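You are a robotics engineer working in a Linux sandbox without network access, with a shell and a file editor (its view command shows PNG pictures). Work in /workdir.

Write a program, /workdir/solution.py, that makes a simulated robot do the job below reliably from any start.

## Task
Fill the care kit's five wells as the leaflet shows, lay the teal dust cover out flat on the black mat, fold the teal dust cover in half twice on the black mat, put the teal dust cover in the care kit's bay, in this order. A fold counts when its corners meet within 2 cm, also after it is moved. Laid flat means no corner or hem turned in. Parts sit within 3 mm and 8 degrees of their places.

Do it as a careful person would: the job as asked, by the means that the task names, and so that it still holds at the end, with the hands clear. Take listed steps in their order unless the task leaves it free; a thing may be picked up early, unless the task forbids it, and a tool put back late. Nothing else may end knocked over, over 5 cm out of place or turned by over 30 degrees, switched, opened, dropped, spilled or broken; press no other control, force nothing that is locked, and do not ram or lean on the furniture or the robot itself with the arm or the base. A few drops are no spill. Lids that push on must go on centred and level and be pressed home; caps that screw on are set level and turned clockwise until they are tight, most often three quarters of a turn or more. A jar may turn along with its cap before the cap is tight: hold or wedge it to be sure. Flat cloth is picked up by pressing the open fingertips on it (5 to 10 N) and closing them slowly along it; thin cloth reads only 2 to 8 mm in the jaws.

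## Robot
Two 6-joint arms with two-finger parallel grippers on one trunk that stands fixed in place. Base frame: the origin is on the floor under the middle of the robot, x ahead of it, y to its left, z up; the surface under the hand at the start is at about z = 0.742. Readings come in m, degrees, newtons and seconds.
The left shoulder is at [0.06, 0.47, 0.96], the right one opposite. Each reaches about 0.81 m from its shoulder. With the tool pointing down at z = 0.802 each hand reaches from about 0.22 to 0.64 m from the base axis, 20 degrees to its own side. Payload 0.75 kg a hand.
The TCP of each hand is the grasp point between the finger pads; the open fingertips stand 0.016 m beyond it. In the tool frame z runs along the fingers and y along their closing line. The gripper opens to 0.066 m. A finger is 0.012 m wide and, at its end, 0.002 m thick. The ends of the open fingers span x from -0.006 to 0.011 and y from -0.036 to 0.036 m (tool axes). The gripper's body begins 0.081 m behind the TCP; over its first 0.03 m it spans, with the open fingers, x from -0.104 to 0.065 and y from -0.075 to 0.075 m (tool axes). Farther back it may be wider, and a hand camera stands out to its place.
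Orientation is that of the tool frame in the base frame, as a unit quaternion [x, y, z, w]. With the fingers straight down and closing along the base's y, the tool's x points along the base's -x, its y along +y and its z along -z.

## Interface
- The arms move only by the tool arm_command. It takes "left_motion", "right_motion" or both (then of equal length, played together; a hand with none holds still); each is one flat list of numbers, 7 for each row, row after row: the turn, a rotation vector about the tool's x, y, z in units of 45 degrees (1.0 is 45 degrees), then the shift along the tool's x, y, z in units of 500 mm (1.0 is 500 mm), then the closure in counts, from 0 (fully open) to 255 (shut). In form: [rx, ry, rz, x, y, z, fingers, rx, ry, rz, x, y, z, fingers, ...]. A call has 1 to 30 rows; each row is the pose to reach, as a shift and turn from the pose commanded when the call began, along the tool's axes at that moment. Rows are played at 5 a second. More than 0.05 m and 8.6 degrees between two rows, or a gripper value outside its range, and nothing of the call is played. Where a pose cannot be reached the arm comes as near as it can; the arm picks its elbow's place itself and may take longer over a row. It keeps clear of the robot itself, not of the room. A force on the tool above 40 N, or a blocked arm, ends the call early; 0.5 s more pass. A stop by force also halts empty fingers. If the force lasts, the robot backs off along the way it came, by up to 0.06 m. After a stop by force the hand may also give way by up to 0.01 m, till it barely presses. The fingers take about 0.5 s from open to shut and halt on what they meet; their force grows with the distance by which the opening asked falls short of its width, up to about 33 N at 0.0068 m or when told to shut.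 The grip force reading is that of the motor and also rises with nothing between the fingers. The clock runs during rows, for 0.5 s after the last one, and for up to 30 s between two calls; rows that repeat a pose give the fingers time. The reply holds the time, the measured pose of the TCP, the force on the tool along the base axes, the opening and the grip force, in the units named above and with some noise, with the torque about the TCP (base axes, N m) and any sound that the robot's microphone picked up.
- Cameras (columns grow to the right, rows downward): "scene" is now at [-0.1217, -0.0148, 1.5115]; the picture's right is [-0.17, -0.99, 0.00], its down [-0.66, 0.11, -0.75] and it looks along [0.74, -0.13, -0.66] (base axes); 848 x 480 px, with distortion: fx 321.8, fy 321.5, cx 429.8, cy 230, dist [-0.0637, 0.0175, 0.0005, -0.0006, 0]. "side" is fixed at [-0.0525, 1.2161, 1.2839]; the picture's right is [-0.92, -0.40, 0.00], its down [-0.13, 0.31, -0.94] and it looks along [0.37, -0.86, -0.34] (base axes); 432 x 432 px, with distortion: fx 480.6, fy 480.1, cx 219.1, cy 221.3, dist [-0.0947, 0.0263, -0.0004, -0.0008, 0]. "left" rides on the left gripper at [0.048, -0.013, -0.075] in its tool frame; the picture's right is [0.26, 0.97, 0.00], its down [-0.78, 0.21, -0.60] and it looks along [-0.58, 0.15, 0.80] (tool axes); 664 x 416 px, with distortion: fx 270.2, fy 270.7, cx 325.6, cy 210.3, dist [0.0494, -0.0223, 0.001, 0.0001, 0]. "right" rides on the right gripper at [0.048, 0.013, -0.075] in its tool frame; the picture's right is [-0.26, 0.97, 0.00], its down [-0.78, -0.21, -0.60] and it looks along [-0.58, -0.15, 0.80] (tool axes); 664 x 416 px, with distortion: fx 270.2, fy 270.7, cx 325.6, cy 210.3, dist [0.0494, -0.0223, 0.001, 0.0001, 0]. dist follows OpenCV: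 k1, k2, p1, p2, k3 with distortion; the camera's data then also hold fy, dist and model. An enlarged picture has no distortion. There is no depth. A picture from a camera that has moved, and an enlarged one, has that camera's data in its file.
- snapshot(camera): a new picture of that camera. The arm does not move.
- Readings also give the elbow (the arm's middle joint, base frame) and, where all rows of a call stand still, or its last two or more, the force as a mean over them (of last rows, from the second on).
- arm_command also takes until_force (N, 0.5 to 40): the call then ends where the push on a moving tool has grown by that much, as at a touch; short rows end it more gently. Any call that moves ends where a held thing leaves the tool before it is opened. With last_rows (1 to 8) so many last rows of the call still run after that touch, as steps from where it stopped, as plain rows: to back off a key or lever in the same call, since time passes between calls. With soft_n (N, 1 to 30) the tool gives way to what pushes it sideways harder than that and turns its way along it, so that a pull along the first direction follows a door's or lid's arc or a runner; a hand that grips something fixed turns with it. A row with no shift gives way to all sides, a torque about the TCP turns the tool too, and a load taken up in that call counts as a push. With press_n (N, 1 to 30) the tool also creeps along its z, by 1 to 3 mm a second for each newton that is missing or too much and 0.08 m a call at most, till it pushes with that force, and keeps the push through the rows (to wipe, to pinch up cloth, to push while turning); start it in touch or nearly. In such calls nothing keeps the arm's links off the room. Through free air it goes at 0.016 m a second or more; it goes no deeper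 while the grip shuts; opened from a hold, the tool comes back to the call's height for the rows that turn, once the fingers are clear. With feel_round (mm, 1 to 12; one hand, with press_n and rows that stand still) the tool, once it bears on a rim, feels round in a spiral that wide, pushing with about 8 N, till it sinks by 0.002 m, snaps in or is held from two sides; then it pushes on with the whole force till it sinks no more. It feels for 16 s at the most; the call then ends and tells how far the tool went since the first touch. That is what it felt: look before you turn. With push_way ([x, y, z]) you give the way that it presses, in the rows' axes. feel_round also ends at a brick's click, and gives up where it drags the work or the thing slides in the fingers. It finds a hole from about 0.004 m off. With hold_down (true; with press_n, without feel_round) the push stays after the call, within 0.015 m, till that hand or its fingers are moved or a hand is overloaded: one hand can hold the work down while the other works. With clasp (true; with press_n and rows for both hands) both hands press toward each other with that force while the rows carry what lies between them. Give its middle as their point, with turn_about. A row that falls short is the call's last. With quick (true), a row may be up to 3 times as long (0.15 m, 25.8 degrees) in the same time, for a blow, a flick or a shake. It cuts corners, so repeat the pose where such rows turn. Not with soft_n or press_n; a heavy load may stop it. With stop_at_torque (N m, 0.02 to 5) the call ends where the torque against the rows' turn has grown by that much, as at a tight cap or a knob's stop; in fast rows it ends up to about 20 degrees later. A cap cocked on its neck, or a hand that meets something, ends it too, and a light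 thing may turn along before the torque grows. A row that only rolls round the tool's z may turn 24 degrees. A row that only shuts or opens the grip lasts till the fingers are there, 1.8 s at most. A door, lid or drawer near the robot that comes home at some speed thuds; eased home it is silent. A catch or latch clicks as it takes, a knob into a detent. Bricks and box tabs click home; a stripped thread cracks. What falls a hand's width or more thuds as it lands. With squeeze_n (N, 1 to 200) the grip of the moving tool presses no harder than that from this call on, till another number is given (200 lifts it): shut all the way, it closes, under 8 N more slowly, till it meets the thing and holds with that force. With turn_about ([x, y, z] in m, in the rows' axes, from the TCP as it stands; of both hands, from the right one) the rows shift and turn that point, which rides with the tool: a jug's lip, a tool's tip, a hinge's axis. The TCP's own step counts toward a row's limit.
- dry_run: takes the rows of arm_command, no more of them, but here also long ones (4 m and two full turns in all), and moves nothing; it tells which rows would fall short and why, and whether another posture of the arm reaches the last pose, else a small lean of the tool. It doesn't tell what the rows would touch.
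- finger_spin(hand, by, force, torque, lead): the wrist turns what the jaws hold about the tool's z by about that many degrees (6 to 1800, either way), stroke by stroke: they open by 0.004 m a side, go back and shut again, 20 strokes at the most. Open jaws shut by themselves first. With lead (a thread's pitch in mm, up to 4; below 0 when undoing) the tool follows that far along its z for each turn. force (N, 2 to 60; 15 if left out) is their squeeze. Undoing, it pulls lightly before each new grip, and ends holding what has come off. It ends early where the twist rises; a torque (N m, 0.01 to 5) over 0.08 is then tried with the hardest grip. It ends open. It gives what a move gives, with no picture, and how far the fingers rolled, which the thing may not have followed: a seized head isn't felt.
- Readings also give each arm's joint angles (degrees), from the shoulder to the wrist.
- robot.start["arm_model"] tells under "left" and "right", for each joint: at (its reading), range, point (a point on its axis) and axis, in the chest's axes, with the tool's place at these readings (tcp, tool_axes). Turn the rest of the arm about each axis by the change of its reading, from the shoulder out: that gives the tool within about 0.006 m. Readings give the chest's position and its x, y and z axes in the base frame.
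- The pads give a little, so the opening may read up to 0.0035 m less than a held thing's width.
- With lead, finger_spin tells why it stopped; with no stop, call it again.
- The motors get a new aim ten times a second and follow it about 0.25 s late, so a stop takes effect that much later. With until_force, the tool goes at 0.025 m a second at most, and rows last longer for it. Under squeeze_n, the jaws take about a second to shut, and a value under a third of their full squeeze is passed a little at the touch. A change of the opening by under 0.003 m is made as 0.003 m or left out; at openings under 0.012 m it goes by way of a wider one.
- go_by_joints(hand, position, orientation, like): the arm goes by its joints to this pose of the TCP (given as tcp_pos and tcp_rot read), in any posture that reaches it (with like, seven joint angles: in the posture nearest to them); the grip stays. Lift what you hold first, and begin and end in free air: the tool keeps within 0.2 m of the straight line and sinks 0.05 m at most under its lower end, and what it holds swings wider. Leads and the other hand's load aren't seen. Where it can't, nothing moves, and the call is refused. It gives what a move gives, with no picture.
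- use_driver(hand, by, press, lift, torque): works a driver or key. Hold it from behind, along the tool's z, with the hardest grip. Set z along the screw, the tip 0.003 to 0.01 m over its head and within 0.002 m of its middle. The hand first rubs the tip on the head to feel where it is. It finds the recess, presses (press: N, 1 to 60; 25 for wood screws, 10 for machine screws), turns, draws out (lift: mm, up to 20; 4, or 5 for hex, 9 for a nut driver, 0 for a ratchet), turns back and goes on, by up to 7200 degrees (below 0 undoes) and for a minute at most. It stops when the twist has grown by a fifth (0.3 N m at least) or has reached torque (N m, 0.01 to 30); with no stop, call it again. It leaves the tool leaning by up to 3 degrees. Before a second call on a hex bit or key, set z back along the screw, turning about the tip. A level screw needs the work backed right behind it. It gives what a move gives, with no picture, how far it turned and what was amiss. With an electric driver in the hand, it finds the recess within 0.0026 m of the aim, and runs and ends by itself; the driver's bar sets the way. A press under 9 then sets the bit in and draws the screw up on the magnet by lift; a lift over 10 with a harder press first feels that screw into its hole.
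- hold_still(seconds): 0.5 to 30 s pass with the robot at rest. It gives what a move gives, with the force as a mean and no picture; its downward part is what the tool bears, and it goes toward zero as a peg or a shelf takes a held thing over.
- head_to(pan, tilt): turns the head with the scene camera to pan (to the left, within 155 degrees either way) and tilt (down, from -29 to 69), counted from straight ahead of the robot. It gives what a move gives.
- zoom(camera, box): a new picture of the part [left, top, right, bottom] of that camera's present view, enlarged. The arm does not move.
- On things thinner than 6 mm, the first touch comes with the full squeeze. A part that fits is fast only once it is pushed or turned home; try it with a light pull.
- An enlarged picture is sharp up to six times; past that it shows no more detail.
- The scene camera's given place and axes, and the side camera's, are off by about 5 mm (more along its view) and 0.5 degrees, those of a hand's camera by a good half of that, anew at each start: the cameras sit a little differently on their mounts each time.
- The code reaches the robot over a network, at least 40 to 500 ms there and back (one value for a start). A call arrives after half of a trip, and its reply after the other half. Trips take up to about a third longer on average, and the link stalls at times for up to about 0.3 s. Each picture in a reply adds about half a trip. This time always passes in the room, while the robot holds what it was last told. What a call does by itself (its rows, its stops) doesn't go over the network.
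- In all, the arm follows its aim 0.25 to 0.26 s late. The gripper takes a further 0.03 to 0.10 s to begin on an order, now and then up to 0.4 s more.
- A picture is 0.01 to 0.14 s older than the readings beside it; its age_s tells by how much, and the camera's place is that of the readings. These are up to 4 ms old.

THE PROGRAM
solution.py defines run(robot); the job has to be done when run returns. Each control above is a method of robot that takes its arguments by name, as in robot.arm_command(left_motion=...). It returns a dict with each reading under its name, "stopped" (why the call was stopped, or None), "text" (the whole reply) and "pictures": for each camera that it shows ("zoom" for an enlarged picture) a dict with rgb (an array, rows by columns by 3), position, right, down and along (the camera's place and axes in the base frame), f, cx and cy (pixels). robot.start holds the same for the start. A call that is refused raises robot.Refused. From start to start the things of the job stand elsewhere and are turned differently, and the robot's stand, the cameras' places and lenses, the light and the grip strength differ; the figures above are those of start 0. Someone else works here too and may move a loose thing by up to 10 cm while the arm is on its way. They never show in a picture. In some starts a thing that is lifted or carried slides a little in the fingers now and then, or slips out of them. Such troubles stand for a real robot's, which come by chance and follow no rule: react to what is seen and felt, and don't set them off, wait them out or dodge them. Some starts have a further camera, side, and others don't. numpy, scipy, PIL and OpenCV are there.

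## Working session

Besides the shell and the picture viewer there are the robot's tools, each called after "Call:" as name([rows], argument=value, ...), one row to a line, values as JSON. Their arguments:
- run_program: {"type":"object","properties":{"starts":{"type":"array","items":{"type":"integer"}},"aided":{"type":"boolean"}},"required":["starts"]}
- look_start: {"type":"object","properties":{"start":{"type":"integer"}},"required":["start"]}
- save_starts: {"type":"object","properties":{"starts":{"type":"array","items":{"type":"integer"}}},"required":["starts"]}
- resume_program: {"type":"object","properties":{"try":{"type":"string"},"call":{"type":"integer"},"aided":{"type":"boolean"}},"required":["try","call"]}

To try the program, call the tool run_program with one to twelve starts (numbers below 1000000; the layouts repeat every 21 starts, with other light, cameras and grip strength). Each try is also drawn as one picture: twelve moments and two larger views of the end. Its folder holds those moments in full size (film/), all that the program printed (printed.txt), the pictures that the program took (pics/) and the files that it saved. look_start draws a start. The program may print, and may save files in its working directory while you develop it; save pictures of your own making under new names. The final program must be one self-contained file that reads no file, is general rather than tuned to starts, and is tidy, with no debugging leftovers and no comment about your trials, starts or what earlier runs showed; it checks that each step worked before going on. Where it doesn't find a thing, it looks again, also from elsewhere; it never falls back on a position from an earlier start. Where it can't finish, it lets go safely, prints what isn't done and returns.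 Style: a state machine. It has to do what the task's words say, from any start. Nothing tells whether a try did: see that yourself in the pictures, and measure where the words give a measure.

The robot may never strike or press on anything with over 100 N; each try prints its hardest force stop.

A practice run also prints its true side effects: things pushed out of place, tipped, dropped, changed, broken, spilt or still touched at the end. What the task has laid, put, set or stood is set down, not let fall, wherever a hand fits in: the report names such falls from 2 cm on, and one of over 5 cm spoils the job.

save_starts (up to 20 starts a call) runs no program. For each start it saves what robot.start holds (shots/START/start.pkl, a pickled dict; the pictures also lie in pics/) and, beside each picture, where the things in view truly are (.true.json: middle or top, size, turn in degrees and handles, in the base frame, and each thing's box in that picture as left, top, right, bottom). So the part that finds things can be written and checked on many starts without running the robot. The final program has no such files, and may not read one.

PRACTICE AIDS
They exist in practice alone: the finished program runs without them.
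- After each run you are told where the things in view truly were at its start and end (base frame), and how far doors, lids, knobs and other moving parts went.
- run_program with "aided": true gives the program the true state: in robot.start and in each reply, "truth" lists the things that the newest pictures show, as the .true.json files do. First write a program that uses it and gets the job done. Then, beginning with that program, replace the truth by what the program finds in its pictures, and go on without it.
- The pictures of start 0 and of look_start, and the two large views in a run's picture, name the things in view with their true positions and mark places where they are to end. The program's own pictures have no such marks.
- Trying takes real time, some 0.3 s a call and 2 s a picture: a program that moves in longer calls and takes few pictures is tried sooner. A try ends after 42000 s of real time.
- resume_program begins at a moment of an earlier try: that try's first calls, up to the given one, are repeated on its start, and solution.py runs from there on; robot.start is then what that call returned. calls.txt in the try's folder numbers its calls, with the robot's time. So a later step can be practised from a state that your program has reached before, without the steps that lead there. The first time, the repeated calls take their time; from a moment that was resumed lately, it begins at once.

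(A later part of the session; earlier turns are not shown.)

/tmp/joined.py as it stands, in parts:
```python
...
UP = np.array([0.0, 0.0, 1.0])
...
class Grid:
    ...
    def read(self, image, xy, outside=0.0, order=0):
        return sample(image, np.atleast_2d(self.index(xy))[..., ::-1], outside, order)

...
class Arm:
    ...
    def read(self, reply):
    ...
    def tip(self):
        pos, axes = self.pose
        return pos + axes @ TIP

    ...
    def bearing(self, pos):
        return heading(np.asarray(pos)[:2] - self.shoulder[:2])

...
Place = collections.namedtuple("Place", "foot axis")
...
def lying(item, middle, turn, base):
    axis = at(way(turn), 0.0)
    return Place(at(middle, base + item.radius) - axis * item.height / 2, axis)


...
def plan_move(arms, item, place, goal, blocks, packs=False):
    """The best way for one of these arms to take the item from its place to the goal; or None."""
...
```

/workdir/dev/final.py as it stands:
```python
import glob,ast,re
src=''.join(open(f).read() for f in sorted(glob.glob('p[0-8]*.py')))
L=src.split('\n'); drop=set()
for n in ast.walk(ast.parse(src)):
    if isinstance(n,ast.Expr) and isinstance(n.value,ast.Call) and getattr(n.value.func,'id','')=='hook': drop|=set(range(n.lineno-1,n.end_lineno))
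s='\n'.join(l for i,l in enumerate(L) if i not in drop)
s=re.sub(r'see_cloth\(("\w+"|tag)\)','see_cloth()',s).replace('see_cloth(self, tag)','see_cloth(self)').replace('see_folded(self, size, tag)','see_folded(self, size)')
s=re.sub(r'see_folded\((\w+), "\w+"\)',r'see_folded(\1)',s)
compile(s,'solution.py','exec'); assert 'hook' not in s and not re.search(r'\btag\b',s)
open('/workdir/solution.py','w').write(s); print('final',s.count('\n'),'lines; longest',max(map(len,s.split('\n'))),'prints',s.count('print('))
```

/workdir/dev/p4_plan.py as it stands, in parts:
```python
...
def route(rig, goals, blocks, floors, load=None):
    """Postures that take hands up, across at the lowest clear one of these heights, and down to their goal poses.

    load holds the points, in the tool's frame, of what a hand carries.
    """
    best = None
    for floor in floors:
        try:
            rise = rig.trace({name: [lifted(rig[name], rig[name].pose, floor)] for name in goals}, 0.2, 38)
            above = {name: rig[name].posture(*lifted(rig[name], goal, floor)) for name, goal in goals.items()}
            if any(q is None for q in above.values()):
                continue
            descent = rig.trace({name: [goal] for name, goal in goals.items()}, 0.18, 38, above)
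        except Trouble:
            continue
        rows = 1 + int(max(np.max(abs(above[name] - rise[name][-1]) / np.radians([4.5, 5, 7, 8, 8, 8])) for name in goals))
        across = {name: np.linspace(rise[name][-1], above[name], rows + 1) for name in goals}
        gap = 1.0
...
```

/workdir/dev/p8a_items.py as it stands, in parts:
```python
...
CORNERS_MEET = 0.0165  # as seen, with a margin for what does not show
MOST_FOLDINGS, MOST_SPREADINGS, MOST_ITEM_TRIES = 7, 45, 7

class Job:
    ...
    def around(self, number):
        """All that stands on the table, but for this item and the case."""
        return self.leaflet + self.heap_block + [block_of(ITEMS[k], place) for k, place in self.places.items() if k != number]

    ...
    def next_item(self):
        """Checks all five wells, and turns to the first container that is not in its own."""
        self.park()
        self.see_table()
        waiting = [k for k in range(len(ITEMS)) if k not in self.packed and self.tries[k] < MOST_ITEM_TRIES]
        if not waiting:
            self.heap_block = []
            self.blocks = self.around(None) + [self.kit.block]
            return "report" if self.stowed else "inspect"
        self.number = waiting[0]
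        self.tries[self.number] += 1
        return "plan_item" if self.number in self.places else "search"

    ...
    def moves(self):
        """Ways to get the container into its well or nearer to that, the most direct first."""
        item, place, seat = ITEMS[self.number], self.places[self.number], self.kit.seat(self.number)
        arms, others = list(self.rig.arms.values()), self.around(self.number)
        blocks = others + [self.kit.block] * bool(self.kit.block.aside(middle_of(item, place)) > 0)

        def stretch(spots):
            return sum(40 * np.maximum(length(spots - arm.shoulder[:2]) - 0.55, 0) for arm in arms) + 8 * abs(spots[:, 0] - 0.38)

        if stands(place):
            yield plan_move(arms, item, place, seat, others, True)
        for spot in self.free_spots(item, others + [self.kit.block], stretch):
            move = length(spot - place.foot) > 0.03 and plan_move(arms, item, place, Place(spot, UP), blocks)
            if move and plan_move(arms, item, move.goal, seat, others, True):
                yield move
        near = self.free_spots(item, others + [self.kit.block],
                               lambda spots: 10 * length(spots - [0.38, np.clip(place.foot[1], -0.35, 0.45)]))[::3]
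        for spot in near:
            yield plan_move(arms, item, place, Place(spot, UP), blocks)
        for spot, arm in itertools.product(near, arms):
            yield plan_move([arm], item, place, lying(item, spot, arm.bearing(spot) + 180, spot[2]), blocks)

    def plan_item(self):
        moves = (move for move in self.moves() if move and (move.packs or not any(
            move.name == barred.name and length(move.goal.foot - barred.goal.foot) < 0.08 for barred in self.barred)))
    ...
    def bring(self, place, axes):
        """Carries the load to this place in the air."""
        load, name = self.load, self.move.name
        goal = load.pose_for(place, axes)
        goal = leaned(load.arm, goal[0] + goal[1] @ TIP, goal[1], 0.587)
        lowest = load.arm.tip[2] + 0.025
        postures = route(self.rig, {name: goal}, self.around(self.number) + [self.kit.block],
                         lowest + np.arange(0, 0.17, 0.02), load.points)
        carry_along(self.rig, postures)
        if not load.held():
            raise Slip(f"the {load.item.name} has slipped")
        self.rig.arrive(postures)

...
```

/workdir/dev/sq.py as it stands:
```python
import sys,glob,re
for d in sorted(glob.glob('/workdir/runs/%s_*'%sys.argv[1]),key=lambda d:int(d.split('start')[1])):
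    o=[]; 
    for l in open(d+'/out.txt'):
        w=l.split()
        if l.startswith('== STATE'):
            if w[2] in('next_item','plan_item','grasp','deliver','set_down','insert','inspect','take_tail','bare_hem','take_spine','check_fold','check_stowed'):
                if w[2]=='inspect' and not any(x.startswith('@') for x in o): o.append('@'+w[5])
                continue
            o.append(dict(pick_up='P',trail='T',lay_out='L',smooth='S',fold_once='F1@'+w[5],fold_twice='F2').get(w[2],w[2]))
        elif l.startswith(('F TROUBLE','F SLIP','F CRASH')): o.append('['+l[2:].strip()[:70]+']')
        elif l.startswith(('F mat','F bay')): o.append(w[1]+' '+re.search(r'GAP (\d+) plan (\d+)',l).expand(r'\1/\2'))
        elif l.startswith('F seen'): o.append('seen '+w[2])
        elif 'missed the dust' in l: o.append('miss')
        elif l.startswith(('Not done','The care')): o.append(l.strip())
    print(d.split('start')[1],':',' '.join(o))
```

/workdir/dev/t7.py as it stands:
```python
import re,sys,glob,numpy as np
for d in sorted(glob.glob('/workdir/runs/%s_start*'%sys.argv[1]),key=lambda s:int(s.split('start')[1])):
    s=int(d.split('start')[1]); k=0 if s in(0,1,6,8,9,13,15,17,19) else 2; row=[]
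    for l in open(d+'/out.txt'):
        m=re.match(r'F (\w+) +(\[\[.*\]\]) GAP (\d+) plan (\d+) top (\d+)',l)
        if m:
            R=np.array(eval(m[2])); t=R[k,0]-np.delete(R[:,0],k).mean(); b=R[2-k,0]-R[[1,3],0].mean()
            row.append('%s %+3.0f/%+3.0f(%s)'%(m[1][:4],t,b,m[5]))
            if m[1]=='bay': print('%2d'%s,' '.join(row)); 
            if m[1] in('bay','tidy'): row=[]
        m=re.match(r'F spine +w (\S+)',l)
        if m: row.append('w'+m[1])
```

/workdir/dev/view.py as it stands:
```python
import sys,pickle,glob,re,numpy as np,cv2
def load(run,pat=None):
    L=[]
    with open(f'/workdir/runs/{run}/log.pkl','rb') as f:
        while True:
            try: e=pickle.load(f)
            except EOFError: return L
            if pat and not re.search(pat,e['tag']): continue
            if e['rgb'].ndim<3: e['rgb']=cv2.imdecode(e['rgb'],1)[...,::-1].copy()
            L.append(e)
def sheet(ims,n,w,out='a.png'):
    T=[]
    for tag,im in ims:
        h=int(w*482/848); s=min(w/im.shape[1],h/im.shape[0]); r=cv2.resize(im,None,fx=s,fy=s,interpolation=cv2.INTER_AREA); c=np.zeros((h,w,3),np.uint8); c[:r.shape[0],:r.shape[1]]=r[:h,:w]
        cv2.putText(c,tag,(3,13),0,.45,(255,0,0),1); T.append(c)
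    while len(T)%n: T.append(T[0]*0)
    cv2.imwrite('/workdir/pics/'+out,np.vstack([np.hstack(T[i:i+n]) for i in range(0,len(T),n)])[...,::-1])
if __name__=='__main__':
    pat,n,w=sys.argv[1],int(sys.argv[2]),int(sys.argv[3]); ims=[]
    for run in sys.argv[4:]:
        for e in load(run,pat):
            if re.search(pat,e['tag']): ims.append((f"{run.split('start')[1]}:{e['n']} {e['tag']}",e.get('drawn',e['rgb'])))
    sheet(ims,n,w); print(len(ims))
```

View /workdir/pics/a.png

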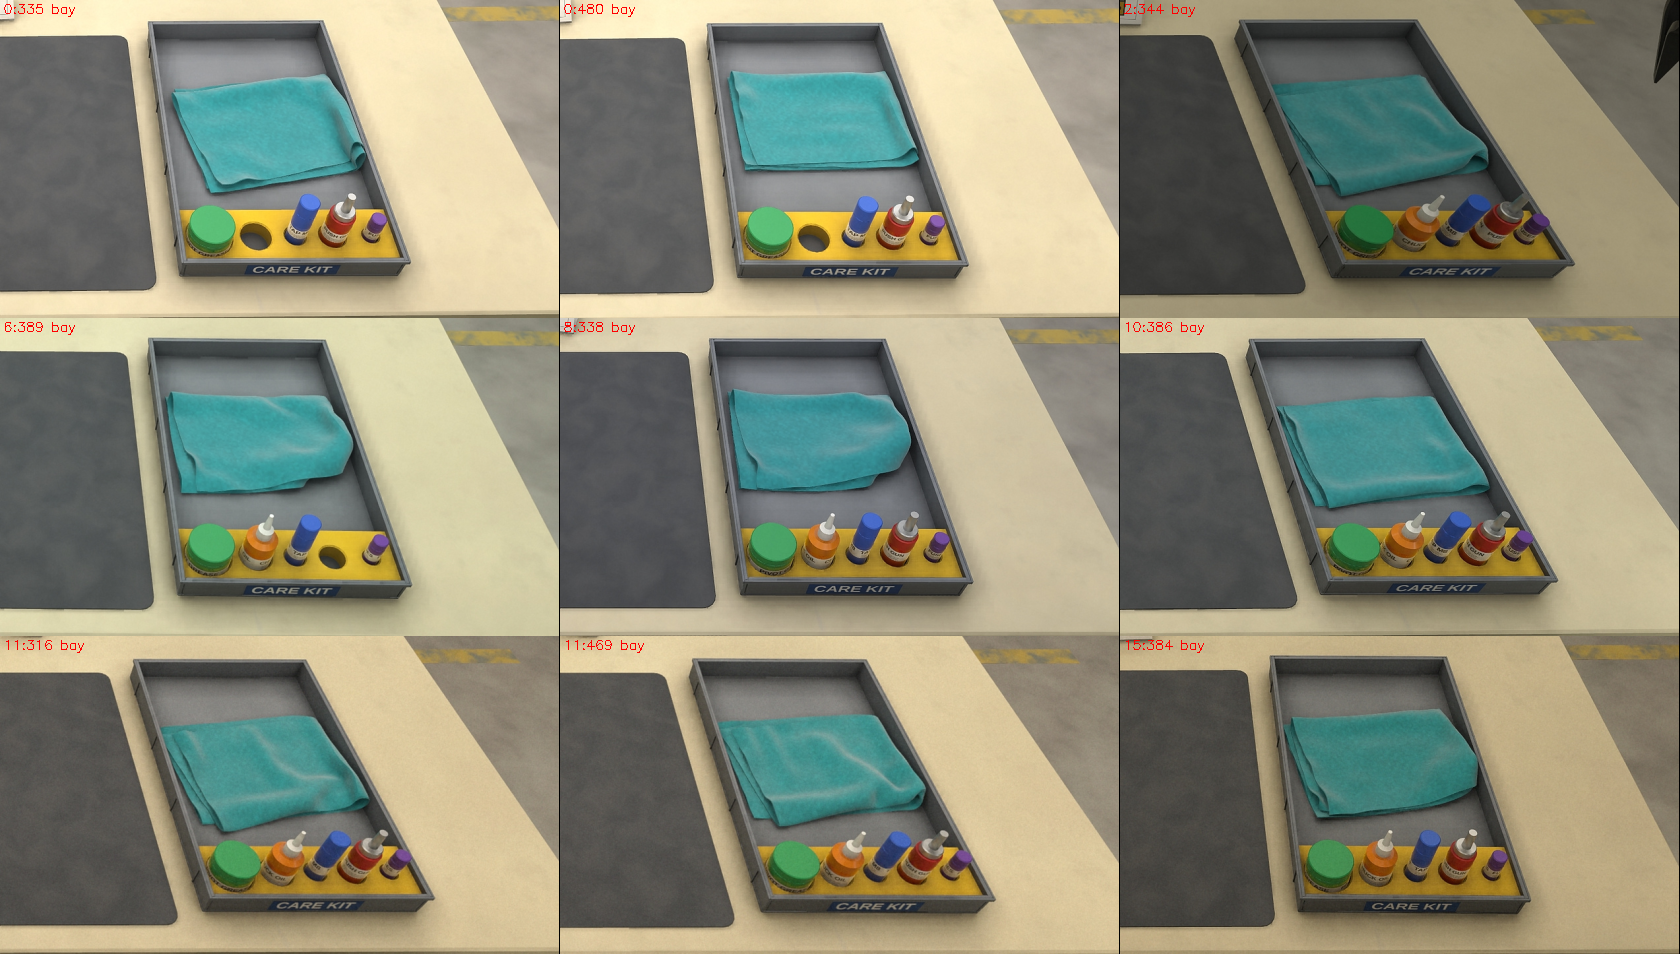

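```bash
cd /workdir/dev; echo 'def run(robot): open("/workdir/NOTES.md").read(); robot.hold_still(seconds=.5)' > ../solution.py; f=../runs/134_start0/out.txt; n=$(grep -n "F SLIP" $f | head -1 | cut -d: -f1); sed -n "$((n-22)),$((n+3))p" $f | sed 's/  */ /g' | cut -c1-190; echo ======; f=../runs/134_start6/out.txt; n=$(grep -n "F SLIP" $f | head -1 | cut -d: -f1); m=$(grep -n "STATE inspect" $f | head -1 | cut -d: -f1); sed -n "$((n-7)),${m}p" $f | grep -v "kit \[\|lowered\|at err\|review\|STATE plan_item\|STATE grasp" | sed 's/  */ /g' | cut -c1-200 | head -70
```

```text
 home true-believed [-3. -6. 1.] tilt 0 believed 0.1
 review match 0.39 slide -0.5 swing 0
== STATE next_item 37 t 52 11:38:01
 kit [ 0.3323 -0.2711] 0.38 [0.3 1. 1. 1. 1. 0.8 1. ] true bay [0.515, -0.275, 0.744]
== STATE plan_item 40 t 57 11:38:06
 PLAN 1 left Place(foot=array([ 0.3104, -0.0241, 0.742 ]), axis=array([0., 0., 1.])) lean 0 az 30 > -60
== STATE grasp 40 t 57 11:38:06
 hover shift [-0. 0. 0.] share 0.60 [0. 0. 1.] ([0.455, 0.404, 0.789], 0)
 held true-believed [ 0. -6. 0.] tilt 0 believed 0.0
== STATE deliver 45 t 66 11:38:12
 review match 0.78 slide 1.0 swing 0
== STATE set_down 47 t 71 11:38:23
 lowered 0.748 err [ 1.3 -0.7 -1. ] tilt [-0.3 -0. ] F [0.5 0.1 4.2] w 0.0311
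 lowered 0.740 err [ 0.5 -0.2 2.6] tilt [-0.2 0.1] F [-1.4 2. 8.5] w 0.0311
== STATE plan_item 50 t 76 11:38:27
 PLAN 1 right packs lean 0 az 60 > 75
== STATE grasp 50 t 76 11:38:27
 hover shift [0.3 0.4 0. ] share 1.00 [0. 0. 1.] ([0.31, -0.03, 0.791], 0)
 held true-believed [-2. -6. 0.] tilt 0 believed 0.0
== STATE deliver 57 t 88 11:38:35
 [stopped] 58 stopped in row 5 (right hand): the held thing left the tool; the commanded pose is now the measured one
 [reply] 59 heard thud, thud
F SLIP deliver the load slipped out of the fingers
== STATE recover_item 59 t 92 11:38:38
== STATE next_item 61 t 96 11:38:40
 kit [ 0.3323 -0.2711] 0.4 [0.23 1. 1. 1. 1. 0.8 1. ] true bay [0.515, -0.275, 0.744]
======
 PLAN 3 left Place(foot=array([ 0.3034, -0.0003, 0.742 ]), axis=array([0., 0., 1.])) lean 0 az 15 > -60
 hover shift [-1. 0.3 0. ] share 0.80 [0. 0. 1.] ([0.523, 0.556, 0.789], 0)
 held true-believed [ 4. 11. 0.] tilt 0 believed 0.2
== STATE deliver 116 t 188 11:40:06
 [stopped] 117 stopped in row 5 (left hand): the held thing left the tool; the commanded pose is now the measured one
F SLIP deliver the load slipped out of the fingers
== STATE recover_item 117 t 191 11:40:09
== STATE next_item 119 t 196 11:40:11
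 PLAN 3 left Place(foot=array([ 0.3034, -0.0003, 0.742 ]), axis=array([0., 0., 1.])) lean 0 az 15 > -60
 hover shift [-1. 0. 0.] share 0.70 [0. 0. 1.] ([0.521, 0.557, 0.789], 0)
 held true-believed [ 3. 11. 0.] tilt 0 believed 0.1
== STATE deliver 129 t 209 11:40:22
 [stopped] 130 stopped in row 6 (left hand): the held thing left the tool; the commanded pose is now the measured one
F SLIP deliver the load slipped out of the fingers
== STATE recover_item 131 t 217 11:40:27
== STATE next_item 133 t 221 11:40:29
 found 3 [np.float64(1.77)] Place(foot=array([0.5072, 0.5668, 0.7535]), axis=array([-0.4088, 0.9126, 0. ])) ([0.49, 0.619, 0.754], 90)
 PLAN 3 left Place(foot=array([ 0.3034, -0.0003, 0.742 ]), axis=array([0., 0., 1.])) lean 36 az -246 > -15
 hover shift [ 31.1 20.7 -22. ] share -0.27 [-0.6578 0.7485 0.0841] ([0.554, 0.643, 0.754], 90)
F TROUBLE grasp the grease gun does not stand as it did
== STATE recover_item 141 t 235 11:40:40
== STATE next_item 141 t 235 11:40:40
 found 3 [np.float64(1.98)] Place(foot=array([0.5563, 0.5883, 0.7535]), axis=array([0.048 , 0.9988, 0. ])) ([0.561, 0.646, 0.754], 90)
 PLAN 3 left Place(foot=array([0.4522, 0.4354, 0.7535]), axis=array([-0.9961, 0.0877, 0. ])) lean 0 az -93 > -5
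 hover shift [-0.8 -1.1 0.3] share 0.95 [0.0553 0.9983 0.0178] ([0.561, 0.646, 0.754], 90)
 held true-believed [ 3. 10. -1.] tilt 90 believed 89.0
== STATE deliver 153 t 257 11:40:55
== STATE set_down 155 t 261 11:41:00
== STATE next_item 158 t 266 11:41:03
 found 3 [np.float64(1.88)] Place(foot=array([0.4556, 0.4354, 0.7535]), axis=array([-0.998 , 0.0633, 0. ])) ([0.41, 0.448, 0.754], 90)
 PLAN 3 left Place(foot=array([0.4522, 0.4354, 0.7535]), axis=array([-0.9961, 0.0877, 0. ])) lean 0 az -4 > -5
 hover shift [-3.2 -1.7 2.8] share 0.93 [-0.9941 0.0966 -0.0495] ([0.41, 0.448, 0.754], 90)
 held true-believed [ 6. 10. -1.] tilt 90 believed 92.8
== STATE deliver 167 t 279 11:41:13
== STATE set_down 169 t 281 11:41:16
== STATE next_item 172 t 286 11:41:19
 found 3 [np.float64(1.73)] Place(foot=array([0.4564, 0.4359, 0.7535]), axis=array([-0.9982, 0.0598, 0. ])) ([0.41, 0.448, 0.754], 90)
 PLAN 3 left Place(foot=array([0.4522, 0.4354, 0.7535]), axis=array([-0.9961, 0.0877, 0. ])) lean 0 az -3 > -5
 hover shift [-3.4 -1.6 3.3] share 0.95 [-0.9947 0.0882 -0.0523] ([0.41, 0.448, 0.754], 90)
 held true-believed [ 7. 10. -0.] tilt 90 believed 93.0
== STATE deliver 183 t 301 11:41:30
== STATE set_down 185 t 303 11:41:34
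== STATE next_item 188 t 308 11:41:37
 found 3 [np.float64(1.88)] Place(foot=array([0.4586, 0.4391, 0.7535]), axis=array([-0.9976, 0.0692, 0. ])) ([0.413, 0.452, 0.754], 90)
 PLAN 3 left Place(foot=array([0.4522, 0.4354, 0.7535]), axis=array([-0.9961, 0.0877, 0. ])) lean 0 az -4 > -5
 hover shift [-3.2 -1.4 3.1] share 0.95 [-0.9948 0.0902 -0.0476] ([0.413, 0.452, 0.754], 90)
 held true-believed [ 6. 10. -1.] tilt 90 believed 92.7
== STATE deliver 197 t 321 11:41:48
== STATE set_down 199 t 323 11:41:51
== STATE next_item 202 t 328 11:41:55
 found 3 [np.float64(1.85)] Place(foot=array([0.4576, 0.4377, 0.7535]), axis=array([-0.9973, 0.0737, 0. ])) ([0.412, 0.451, 0.754], 90)
 PLAN 4 left Place(foot=array([ 0.3234, -0.0003, 0.742 ]), axis=array([0., 0., 1.])) lean 0 az 0 > -60
 hover shift [-1.3 0.1 0. ] share 0.60 [0. 0. 1.] ([0.319, 0.467, 0.768], 0)
 held true-believed [ 4. 9. -0.] tilt 1 believed 0.0
== STATE deliver 210 t 340 11:42:05
== STATE set_down 212 t 345 11:42:11
 PLAN 4 right packs lean 0 az 60 > 15
 hover shift [-0.8 2.6 0. ] share 1.00 [0. 0. 1.] ([0.331, 0.008, 0.77], 0)
 held true-believed [ 7. 9. -0.] tilt 0 believed 0.1
== STATE deliver 225 t 366 11:42:24
 wells [-0.5 0.4 0. ] -0.02 [0.13 0.33 0.43 1. 0.57]
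== STATE insert 227 t 370 11:42:30
 home true-believed [9. 9. 2.] tilt 1 believed 0.5
== STATE next_item 238 t 385 11:42:46
 found 3 [np.float64(1.85)] Place(foot=array([0.4576, 0.4381, 0.7535]), axis=array([-0.9979, 0.0654, 0. ])) ([0.412, 0.451, 0.754], 90)
== STATE inspect 241 t 389 11:42:50
```

Call:
run_program(starts=[0], aided=true)

```text
start 0: the program ran to its end; ended at 1 s after 1 calls; force stops 0; side effects: none; picture: runs/135_start0/film.png
truly, at the start (base frame, m): small grease tub middle [0.309, 0.429, 0.764], turned 64.0 degrees; oil dropper bottle middle [0.455, 0.404, 0.789], turned -153.0 degrees; spare tap tube middle [0.472, 0.466, 0.784], turned -106.0 degrees; push grease gun middle [0.605, 0.455, 0.789], turned 47.0 degrees; fuse vial middle [0.557, 0.459, 0.768], turned -100.0 degrees; teal dust cover middle [0.506, 0.051, 0.767], its own corners [[0.529, 0.1, 0.743], [0.612, 0.043, 0.744], [0.464, 0.088, 0.779], [0.361, 0.024, 0.743]], 18% lying open; black mat top [0.48, 0.12, 0.742], turned -90.0 degrees; care kit's bay top [0.515, -0.275, 0.744], turned -90.0 degrees; care kit case middle [0.482, -0.275, 0.757], turned -90.0 degrees
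truly, at the end (base frame, m): small grease tub middle [0.309, 0.429, 0.764], turned 64.0 degrees; oil dropper bottle middle [0.455, 0.404, 0.789], turned -153.0 degrees; spare tap tube middle [0.472, 0.466, 0.784], turned -106.0 degrees; push grease gun middle [0.605, 0.455, 0.789], turned 47.0 degrees; fuse vial middle [0.557, 0.459, 0.768], turned -100.0 degrees; teal dust cover middle [0.506, 0.051, 0.767], its own corners [[0.529, 0.1, 0.743], [0.612, 0.043, 0.744], [0.464, 0.088, 0.779], [0.361, 0.024, 0.743]], 18% lying open; black mat top [0.48, 0.12, 0.742], turned -90.0 degrees; care kit's bay top [0.515, -0.275, 0.744], turned -90.0 degrees; care kit case middle [0.482, -0.275, 0.757], turned -90.0 degrees
```

```bash
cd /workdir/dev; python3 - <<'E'
s=open('p8a_items.py').read()
s=s.replace("self.number = waiting[0]","self.number = min(waiting, key=lambda k: self.tries[k] // 3)")
s=s.replace("= 7, 45, 7","= 7, 45, 12")
s=s.replace('''        for spot, arm in itertools.product(near, arms):
            yield plan_move([arm], item, place, lying(item, spot, arm.bearing(spot) + 180, spot[2]), blocks)
''','''        for spot, arm in itertools.product(near, arms):
            move = plan_move([arm], item, place, lying(item, spot, arm.bearing(spot) + 180, spot[2]), blocks)
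            if move and plan_move(arms, item, move.goal, Place(spot, UP), others + [self.kit.block]):
                yield move
''')
s=s.replace('''        lowest = load.arm.tip[2] + 0.025
        postures = route(self.rig, {name: goal}, self.around(self.number) + [self.kit.block],
                         lowest + np.arange(0, 0.17, 0.02), load.points)
''','''        postures = route(self.rig, {name: goal}, self.around(self.number) + [self.kit.block],
                         load.arm.tip[2] + np.arange(0.025, 0.2, 0.02), load.points)
''')
open('p8a_items.py','w').write(s)
s=open('p4_plan.py').read()
s=s.replace("for name in goals}, 0.2, 38)\n            above","for name in goals}, lifting, 38)\n            above").replace("    best = None\n    for floor","    best, lifting = None, 0.2 if load is None else 0.04\n    for floor")
s=s.replace("of what a hand carries.\n","of what a hand carries; that is lifted gently.\n")
open('p4_plan.py','w').write(s)
E
f=../runs/134_start2/out.txt; n=$(grep -n "STATE unfold" $f | head -1 | cut -d: -f1); sed -n "$n,\$p" $f | grep "STATE\|tail\|PINCH\|lift" | sed 's/  */ /g; s/np.float64//g' | cut -c1-190 | head -24; echo =====; f=../runs/134_start15/out.txt; grep -B9 "TROUBLE pick_up" $f | sed 's/  */ /g' | cut -c1-230; python3 view.py 'inspect|tail' 6 300 134_start13 134_start3
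```

```text
== STATE unfold 349 t 749 12:06:00
== STATE trail 358 t 771 12:06:58
== STATE take_tail 361 t 782 12:07:29
SEE tail 362 open 0.31 top 0.964 [[0.444, -0.302, 0.751], [0.511, -0.391, 0.917], [0.463, -0.172, 0.748], [0.436, -0.157, 0.743]] sides [0.2 0.281 0.031 0.145] diag [0.131 0.301] area 0.0734
 tail Tip(point=array([ 0.4299, -0.1572]), inward=array([ 0.0002, -1. ]), angle=(120.43275605026639), clutter=0.1312643587589264) reach 0.34929304488648244
== STATE inspect 365 t 788 12:07:43
== STATE pick_up 367 t 792 12:07:46
== STATE trail 372 t 810 12:08:42
== STATE take_tail 375 t 822 12:09:19
SEE tail 376 open 0.12 top 0.967 [[0.429, -0.372, 0.745], [0.476, -0.396, 0.779], [0.492, -0.353, 0.745], [0.442, -0.324, 0.751]] sides [0.063 0.057 0.058 0.05 ] diag [0.066 0.084] area 0.04
 tail Tip(point=array([ 0.4428, -0.3277]), inward=array([ 0.2775, -0.9607]), angle=(112.58483948018613), clutter=0.055920932441949844) reach 0.2408449035041089
== STATE inspect 379 t 829 12:09:36
== STATE pick_up 381 t 833 12:09:39
== STATE trail 386 t 854 12:10:35
== STATE take_tail 389 t 866 12:11:07
SEE tail 390 open 0.26 top 0.955 [[0.42, -0.229, 0.752], [0.484, -0.125, 0.748], [0.522, -0.384, 0.79], [0.502, -0.428, 0.799]] sides [0.122 0.265 0.049 0.22 ] diag [0.189 0.308] area 0.065
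 tail Tip(point=array([ 0.481 , -0.1273]), inward=array([ 0.4156, -0.9096]), angle=(68.82317207511753), clutter=0.049027420580387115) reach 0.36569355901056205
== STATE inspect 393 t 873 12:11:23
== STATE pick_up 395 t 877 12:11:26
== STATE trail 400 t 892 12:12:01
== END take_tail 403 904.6
=====
HUNG open 0.09 top 1.028 [[0.189, 0.432, 0.936], [0.209, 0.445, 0.846], [0.252, 0.37, 0.588], [0.2, 0.321, 0.594]] sides [0.093 0.272 0.072 0.36 ] diag [0.359 0.281] [0.0026, 0.0008]
LAID [([-42.0, 59.0, -10.0], 2.6), ([-40.0, -542.0, -8.0], 0.8)]
== STATE inspect 193 t 375 11:46:31
SEE inspect 199 open 0.32 top 0.773 [[0.503, 0.46, 0.741], [0.394, 0.466, 0.749], [0.255, 0.46, 0.613], [0.218, 0.337, 0.621]] sides [0.109 0.195 0.129 0.333] diag [0.279 0.253] area 0.0416
 hems [np.float64(2.46)]
== STATE pick_up 199 t 387 11:46:44
 [reply] 201 left hand out of reach, approached as far as the arm can: row 19 (row 19: the arm would meet the robot's body; short by 0.013 m and 0.0 degrees)
 [reply] 204 left hand out of reach, approached as far as the arm can: row 6 (row 6: the arm would meet the robot's body; short by 0.014 m and 0.0 degrees)
 [reply] 207 left hand out of reach, approached as far as the arm can: row 6 (row 6: the arm would meet the robot's body; short by 0.013 m and 0.0 degrees)
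F TROUBLE pick_up the hand was stopped on its way: out of reach
30
```

View /workdir/pics/a.png

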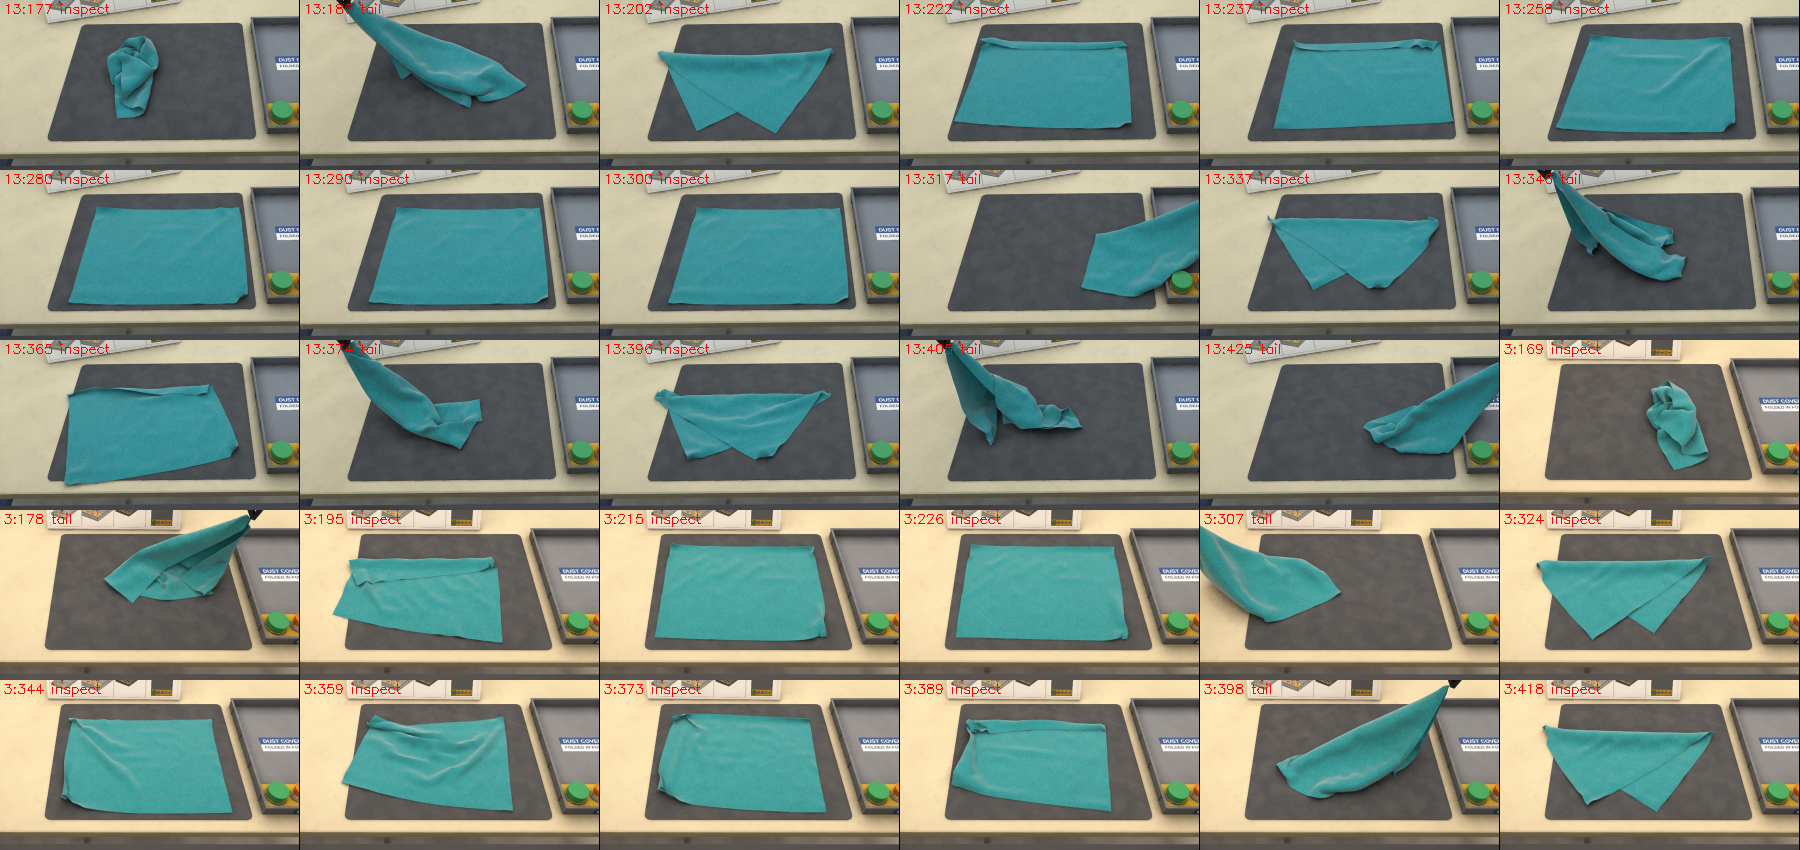

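```bash
cd /workdir/dev; for s in 13 3; do echo "-- $s"; grep -h "^SEE insp\|flat?\| hems\|^LAID" ../runs/134_start$s/out.txt | sed 's/  */ /g; s/np.float64//g; s/, /,/g; s/top .*sides/sides/; s/diag.*area/a/' | cut -c1-175 | paste -sd' ' | sed 's/SEE inspect/\n/g' | cut -c1-400; done; for s in 1 3; do echo "-- $s"; grep -h "^F \|lead" ../runs/134_start$s/out.txt | sed 's/  */ /g; s/, /,/g' | cut -c1-130 | head -14; done
```

```text
-- 13

 177 open 0.19 sides [0.097 0.129 0.176 0.189] a 0.0285  hems [] LAID [([-1.0,6.0,13.0],1.6),([-0.0,4.0,-0.0],1.3)] 
 202 open 0.56 sides [0.289 0.418 0.292 0.43 ] a 0.082  hems [(0.2),(2.28)] LAID [([-4.0,24.0,9.0],1.8),([-3.0,13.0,4.0],1.8)] 
 222 open 0.89 sides [0.257 0.433 0.259 0.434] a 0.1225  hems [(0.63),(1.48),(1.86)] LAID [([-0.0,-6.0,20.0],1.8),([1.0,4.0,25.0],2.9)] 
 237 open 0.89 sides [0.236 0.392 0.271 0.439] a 0.1228  hems [(0.33),(1.78)] LAID [([-0.0,4.0,12.0],0.5),([-1.0,7.0,0.0],1.6)] 
 258 open 0.96 sides [0.291 0.425 0.305 0.421] a 0.1337  flat? 1.013 [ 0.019 -0.018 0.019 -0.005] [ 0.001 -0.006 -0.002 0.025] [[-0.165,0.234],[0.153,0.215],[0.135,-0.211],[-0.179,-0.175]]  hems [(1.42)] LAID [([-0.0,-2.0,20.0],1.8),([-2.0,12.0,23.0],1.8)] 
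 280 open 0.99 sides [0.302 0.422 0.312 0.423] a 0.1372  flat? 1.04 [ 0.022 -0.008 0.023 -0.004] [ 0.002 -0.004 0.005 0.02 ] [[-0.178,0.202],[0.143,0.192],[0.133,-0.235],[-0.16,-0.231]] 
 290 open 0.99 sides [0.305 0.428 0.31 0.424] a 0.1372  flat? 1.04 [ 0.022 -0.008 0.021 -0.005] [ 0.003 -0.002 0.004 0.015] [[-0.177,0.201],[0.14,0.192],[0.132,-0.236],[-0.172,-0.229]] 
 300 open 1.00 sides [0.306 0.43 0.312 0.425] a 0.1374  flat? 1.041 [ 0.021 -0.009 0.02 -0.004] [ 0.001 -0.001 0.002 0.015] [[-0.18,0.201],[0.139,0.192],[0.13,-0.237],[-0.172,-0.231]]  hems [(0.71),(0.74)] LAID [([0.0,7.0,15.0],2.6),([0.0,-4.0,11.0],2.9)] 
 337 open 0.57 sides [0.277 0.398 0.285 0.39 ] a 0.0794  hems [(3.28)] LAID [([-1.0,-0.0,1.0],0.8),([-14.0,-17.0,32.0],2.1)] 
 365 open 0.84 sides [0.187 0.412 0.28 0.4 ] a 0.1181  hems [(1.72)] LAID [([0.0,-11.0,18.0],3.1),([-1.0,10.0,0.0],1.3)] 
 396 open 0.52 sides [0.273 0.387 0.265 0.428] a 0.0717  hems [(2.32),(2.34),(2.58),(2.6)] LAID [([1.0,18.0,-1.0],3.9),([1.0,20.0,8.0],2.3)]
-- 3

 169 open 0.20 sides [0.089 0.161 0.135 0.2 ] a 0.0285  hems [] LAID [([-72.0,-25.0,-4.0],3.5),([-8.0,-22.0,-8.0],1.8)] 
 195 open 0.72 sides [0.102 0.431 0.232 0.378] a 0.101  hems [(0.18),(1.06)] LAID [([0.0,1.0,1.0],1.2),([-1.0,11.0,5.0],1.6)] 
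 215 open 0.98 sides [0.307 0.425 0.305 0.404] a 0.1362  flat? 1.032 [ 0.018 -0.007 0.019 -0.021] [ 0.001 -0.001 -0.002 0.009] [[-0.168,0.226],[0.155,0.211],[0.142,-0.219],[-0.164,-0.192]] 
 226 open 0.98 sides [0.31 0.429 0.312 0.404] a 0.1357  flat? 1.028 [ 0.015 -0.008 0.021 -0.018] [ 0.002 -0.002 0. 0.008] [[-0.168,0.224],[0.151,0.213],[0.14,-0.218],[-0.172,-0.192]] LAID [([1.0,33.0,-12.0],1.6),([-1.0,11.0,16.0],1.8)] 
 324 open 0.56 sides [0.298 0.42 0.3 0.393] a 0.0807  hems [(0.48),(1.95)] LAID [([0.0,5.0,17.0],1.6),([0.0,6.0,27.0],1.2)] 
 344 open 0.94 sides [0.312 0.426 0.284 0.403] a 0.1277  hems [(0.75),(1.2)] LAID [([-20.0,13.0,1.0],1.8),([-1.0,5.0,0.0],2.1)] 
 359 open 0.82 sides [0.315 0.435 0.196 0.402] a 0.1116  hems [(0.21),(1.53),(1.64),(4.11)] LAID [([1.0,16.0,-1.0],3.0),([-0.0,3.0,3.0],0.7)] 
 373 open 0.93 sides [0.299 0.41 0.25 0.4 ] a 0.1304  flat? 0.988 [ 0.005 -0.026 0.018 -0.017] [ 0.027 0.011 -0.001 0.002] [[-0.115,0.221],[0.143,0.206],[0.13,-0.207],[-0.181,-0.189]]  hems [(1.03),(1.88)] LAID [([-24.0,-17.0,2.0],2.8),([-0.0,11.0,3.0],1.6)] 
 389 open 0.78 sides [0.258 0.376 0.177 0.371] a 0.1077  hems [(0.88),(2.5),(2.68),(3.13)] LAID [([1.0,7.0,-3.0],2.5),([-1.0,6.0,-2.0],1.6)] 
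 418 open 0.58 sides [0.307 0.422 0.298 0.417] a 0.0821  hems [(0.84),(1.67)] LAID [([-0.0,11.0,24.0],2.1),([-0.0,7.0,16.0],1.6)]
-- 1
F flat z [1,3,1,11] sides [316,306,438,421]
F ridge ridge-wise [220,214,-218,-221] cross [-131,138,-135,129] z [1,3,1,15] [2.2,2.4]
F laid ridge-wise [219,218,-218,-220] cross [-138,-138,-141,-138] z [3,1,1,1] [2.2,2.4]
F strip out [-12,-12,-10,-12] along [219,218,-217,-220] z [3,1,1,1] width 156 skew 0 [0.485 0.101]
F bared out [-12,-12,-10,-12] along [219,218,-217,-220] bare [0,0]
F bared out [-16,-12,-13,-12] along [218,218,-213,-220] bare [6,8]
F bared out [-17,-12,-13,-12] along [217,218,-213,-220] bare [7,9]
F strip out [-20,-15,-10,-10] along [218,219,-212,-219] z [4,1,3,1] width 160 skew 0 [0.489 0.103]
F bared out [-20,-15,-10,-10] along [218,219,-212,-219] bare [8,9]
 lead -0.6
 lead 3.1
F undrawn out [-14,-10,-7,-6] along [201,204,-199,-204]
F ridge2 ridge-wise [0,5,9,7] cross [194,197,-191,-200] z [3,1,2,1] [1.9,2.9]
F half2 ridge-wise [-1,3,20,14] cross [159,161,-147,-159] z [4,1,1,1] [1.9,2.9]
-- 3
F flat z [1,16,5,6] sides [310,312,404,429]
F ridge ridge-wise [219,213,-184,-223] cross [-136,132,-134,130] z [1,17,4,5] [2.1,2.1]
F laid ridge-wise [221,219,-181,-216] cross [-135,-135,-137,-141] z [3,1,6,6] [2.1,2.1]
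F strip out [-8,-9,-14,-11] along [218,216,-184,-219] z [3,1,6,6] width 156 skew -1 [ 0.487 -0.1 ]
F bared out [-8,-9,-14,-11] along [218,216,-184,-219] bare [0,0]
F bared out [-11,-9,-17,-11] along [214,216,-184,-219] bare [7,9]
F strip out [-10,-8,-17,-11] along [215,217,-183,-218] z [3,1,6,6] width 159 skew -3 [ 0.491 -0.101]
F bared out [-10,-8,-17,-11] along [215,217,-183,-218] bare [8,9]
 lead 3.6
F undrawn out [-9,-5,-17,-9] along [201,203,-169,-205]
F ridge2 ridge-wise [-1,1,-1,10] cross [196,198,-163,-197] z [5,1,6,3] [3.9,3.7]
F half2 ridge-wise [8,11,-1,11] cross [157,158,-124,-158] z [5,1,6,3] [3.9,3.7]
F hanging2 ridge-wise [-7,-4,-10,2] cross [23,11,0,10] z [38,35,71,35] [2.1,3.5]
F laid2 ridge-wise [7,5,0,11] cross [-189,-193,-161,-194] z [1,4,10,8] [2.1,3.7]
```

```bash
cd /workdir/dev; for w in -30 -37 -48; do echo "#### $w"; python3 mock52.py "[4]" "Job.see_corners=lambda *a:0; Job.check_stowed=lambda s:None; Job.spine_way=lambda s:$w; OFF_MIDDLE=.01" | grep -v "^\[\|fold_once\|bare_hem\|check_" | cut -c1-200; done; for d in ../runs/12[4-9]_* ../runs/13[0-3]_*; do echo $(basename $d) $(stat -c '%y' $d/out.txt | cut -c12-19) $(grep "VARIANT" $d/out.txt|cut -c10-70); grep -h "^F \(regr\|bay\)" $d/out.txt | sed 's/  */ /g; s/, /,/g'; done; python3 t7.py 123 | tail -15
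```

```text
#### -30
===== 4 -0.08 [ 0.4824 -0.0839]
   fold_twice t97 g14 b13 l str 0.584 q5 0.51 ln 45 r str 0.582 q5 1.05 ln 8
   leans [array([ 18., -36.]), array([-0., -0.])]
   ('swerve', 0.07433161510959962, np.float64(0.14999999999999988))
   ('handover', 0, 59.971370833941535, 40)
   take_spine t134 g14 b23 l str 0.586 q5 0.89 ln 45 r str 0.574 q5 0.38 ln 41
  packet on mat [ 0.0031 -0.0387]
   ('swerve', 0.056773431897056525, np.float64(0.1599999999999999))
   stow t165 g10 b100 l str 0.409 q5 1.55 ln 0 r str 0.572 q5 0.25 ln 40
#### -37
===== 4 -0.08 [ 0.4824 -0.0839]
   fold_twice t99 g4 b6 l str 0.584 q5 0.58 ln 48 r str 0.585 q5 1.05 ln 18
   leans [array([ 24., -35.]), array([-0.,  0.])]
   ('swerve', 0.3399080306830342, np.float64(0.14999999999999988))
   ('handover', 5, 52.904473827537885, 34)
   take_spine t134 g4 b16 l str 0.587 q5 0.86 ln 54 r str 0.549 q5 0.38 ln 35
  packet on mat [ 0.0034 -0.0259]
   ('swerve', 0.35965502665209215, np.float64(0.1599999999999999))
   stow t165 g16 b100 l str 0.409 q5 1.55 ln 0 r str 0.564 q5 0.31 ln 35
#### -48
===== 4 -0.08 [ 0.4824 -0.0839]
   fold_twice t100 g1 b0 l str 0.584 q5 0.64 ln 50 r str 0.584 q5 0.93 ln 38
   leans [array([ 31., -31.]), array([-0., -0.])]
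   ('swerve', 0.18938265445356706, np.float64(0.16999999999999985))
   ('handover', 10, 41.89633919030709, 28)
   take_spine TROUBLE the left hand cannot reach [0.531 0.039 0.801]
124_start3 09:50:07
F regripped [[7,3,1],[-4,1,1],[3,1,6],[-6,-5,4]] GAP 16 plan 16 top 20 
F bay [[0,0,3],[-8,-1,4],[17,12,8],[-9,-11,8]] GAP 34 plan 34 top 45 from bay [68,78]
125_start3 10:01:13 0
F regripped [[7,3,1],[-4,1,1],[3,1,6],[-6,-6,4]] GAP 16 plan 16 top 19 
F bay [[-4,3,4],[-5,1,7],[16,7,13],[-6,-12,9]] GAP 29 plan 29 top 30 from bay [59,104]
126_start3 10:04:11 1
F regripped [[7,3,1],[-4,1,1],[3,0,6],[-6,-5,4]] GAP 16 plan 16 top 19 
F bay [[-3,4,4],[-5,2,9],[16,6,12],[-7,-13,10]] GAP 29 plan 29 top 21 from bay [69,102]
127_start3 10:06:52 2
F regripped [[6,2,1],[-5,0,1],[7,4,5],[-8,-7,4]] GAP 18 plan 18 top 28 
F bay [[-3,-1,3],[-5,-1,5],[17,10,3],[-8,-8,9]] GAP 31 plan 31 top 28 from bay [54,88]
128_start3 10:10:19 3
F regripped [[7,4,1],[-4,2,1],[1,-1,6],[-5,-5,4]] GAP 16 plan 15 top 28 
F bay [[0,8,27],[0,6,30],[2,-4,24],[-1,-9,23]] GAP 17 plan 17 top 30 from bay [34,114]
129_start3 10:12:16 4
F regripped [[7,3,1],[-4,1,1],[3,0,6],[-6,-5,4]] GAP 16 plan 16 top 19 
F bay [[-2,3,3],[-7,1,6],[18,10,5],[-8,-13,8]] GAP 35 plan 35 top 22 from bay [68,103]
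130_start3 10:15:26 0 25
F regripped [[6,3,1],[-5,1,1],[5,2,6],[-7,-6,4]] GAP 16 plan 16 top 30 
F bay [[-2,7,4],[-5,4,9],[9,3,15],[-2,-13,9]] GAP 21 plan 20 top 45 from bay [8,108]
131_start3 10:18:46 0.035 0
F regripped [[8,4,1],[-3,2,1],[0,-1,7],[-5,-5,4]] GAP 16 plan 16 top 19 
F bay [[-2,8,5],[-3,6,9],[6,-5,11],[-2,-10,9]] GAP 18 plan 18 top 28 from bay [38,107]
132_start3 10:22:24 0.055 0
F regripped [[7,5,1],[-4,3,1],[3,-2,6],[-6,-6,4]] GAP 17 plan 17 top 25 
F bay [[-2,10,6],[-2,7,12],[6,-6,12],[-2,-10,10]] GAP 20 plan 20 top 18 from bay [32,110]
133_start3 10:25:43 0 -25
F regripped [[8,6,1],[-3,4,1],[1,-3,6],[-5,-6,4]] GAP 17 plan 17 top 36 
F bay [[0,7,31],[-1,4,33],[3,-1,29],[-1,-10,33]] GAP 17 plan 17 top 33 from bay [46,113]
 0 drap  -3/ +2(29) w4.2 hand  -1/ +1(35) mat  -1/ +1(22) w11.3 regr  +4/ +0(21) half  +9/ +0(112) laid  +9/ +2(55) bay  +8/ +2(36)
 1 drap  -1/ +6(29) w3.4 hand  +0/ +4(37) mat  +0/ +4(24) w9.8 regr  +5/ +4(21) half  +3/ +2(112) laid  +9/ +3(55) bay  +9/ +4(32)
 3 drap  -3/+12(31) w5.1 hand  -3/+12(37) mat  -3/+12(20) w10.3 regr  +5/+12(20) half +23/ +7(95) laid +26/ +7(38) bay +25/ +6(21)
 4 drap  -0/ +8(31) w3.5 hand  +2/+10(41) mat  +3/+10(23) w3.8 regr +12/ +9(36) half +18/ +6(121) laid +21/ +4(65) bay +20/ +4(24)
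 5 drap  +2/+11(28) w4.6 hand  +4/+12(38) mat  +4/+12(23) w11.2 regr  +9/+11(19) half +15/ +7(110) laid +20/ +6(53) bay +20/ +6(30)
 6 drap  -4/ +8(28) w3.5 hand  +1/ +4(37) mat  +1/ +4(22) w8.2 regr +16/ +4(27) half +25/ +0(112) laid +26/ -0(54) bay +26/ -1(45)
 7 drap  -4/ +6(28) w4.3 hand  -0/ +6(38) mat  -0/ +6(14) w9.0 regr  +4/ +6(22) half +13/ +4(110) laid +14/ +5(50) bay +13/ +4(28)
 8 drap  +5/ +8(31) w4.3 hand  +6/ +6(37) mat  +5/ +6(22) w10.9 regr +10/ +6(20) half +11/ +1(112) laid +16/ +2(54) bay +16/ +3(31)
 9 drap  +1/ +8(29) w5.0 hand  +4/ +8(39) mat  +4/ +8(19) w4.7 regr  +9/ +8(27) half  +8/ +3(98) laid +16/ +4(45) bay +16/ +4(33)
10 drap  +0/ +8(29) w4.1 hand  +3/ +7(34) mat  +3/ +7(14) w10.2 regr +10/ +6(22) half +15/ +4(99) laid +25/ +3(45) bay +25/ +3(34)
13 drap  +3/ +6(30) w3.1 hand +12/ +6(44) mat +12/ +4(25) w3.9 regr +16/ +4(33) half +24/ -2(118) laid +24/ -2(58) bay +24/ -2(46)
15 drap  +0/ +6(29) w3.9 hand  +1/ +5(35) mat  +3/ +4(16) w10.4 regr  +6/ +5(20) half  +7/ +2(111) laid  +9/ +4(51) bay  +9/ +4(37)
```

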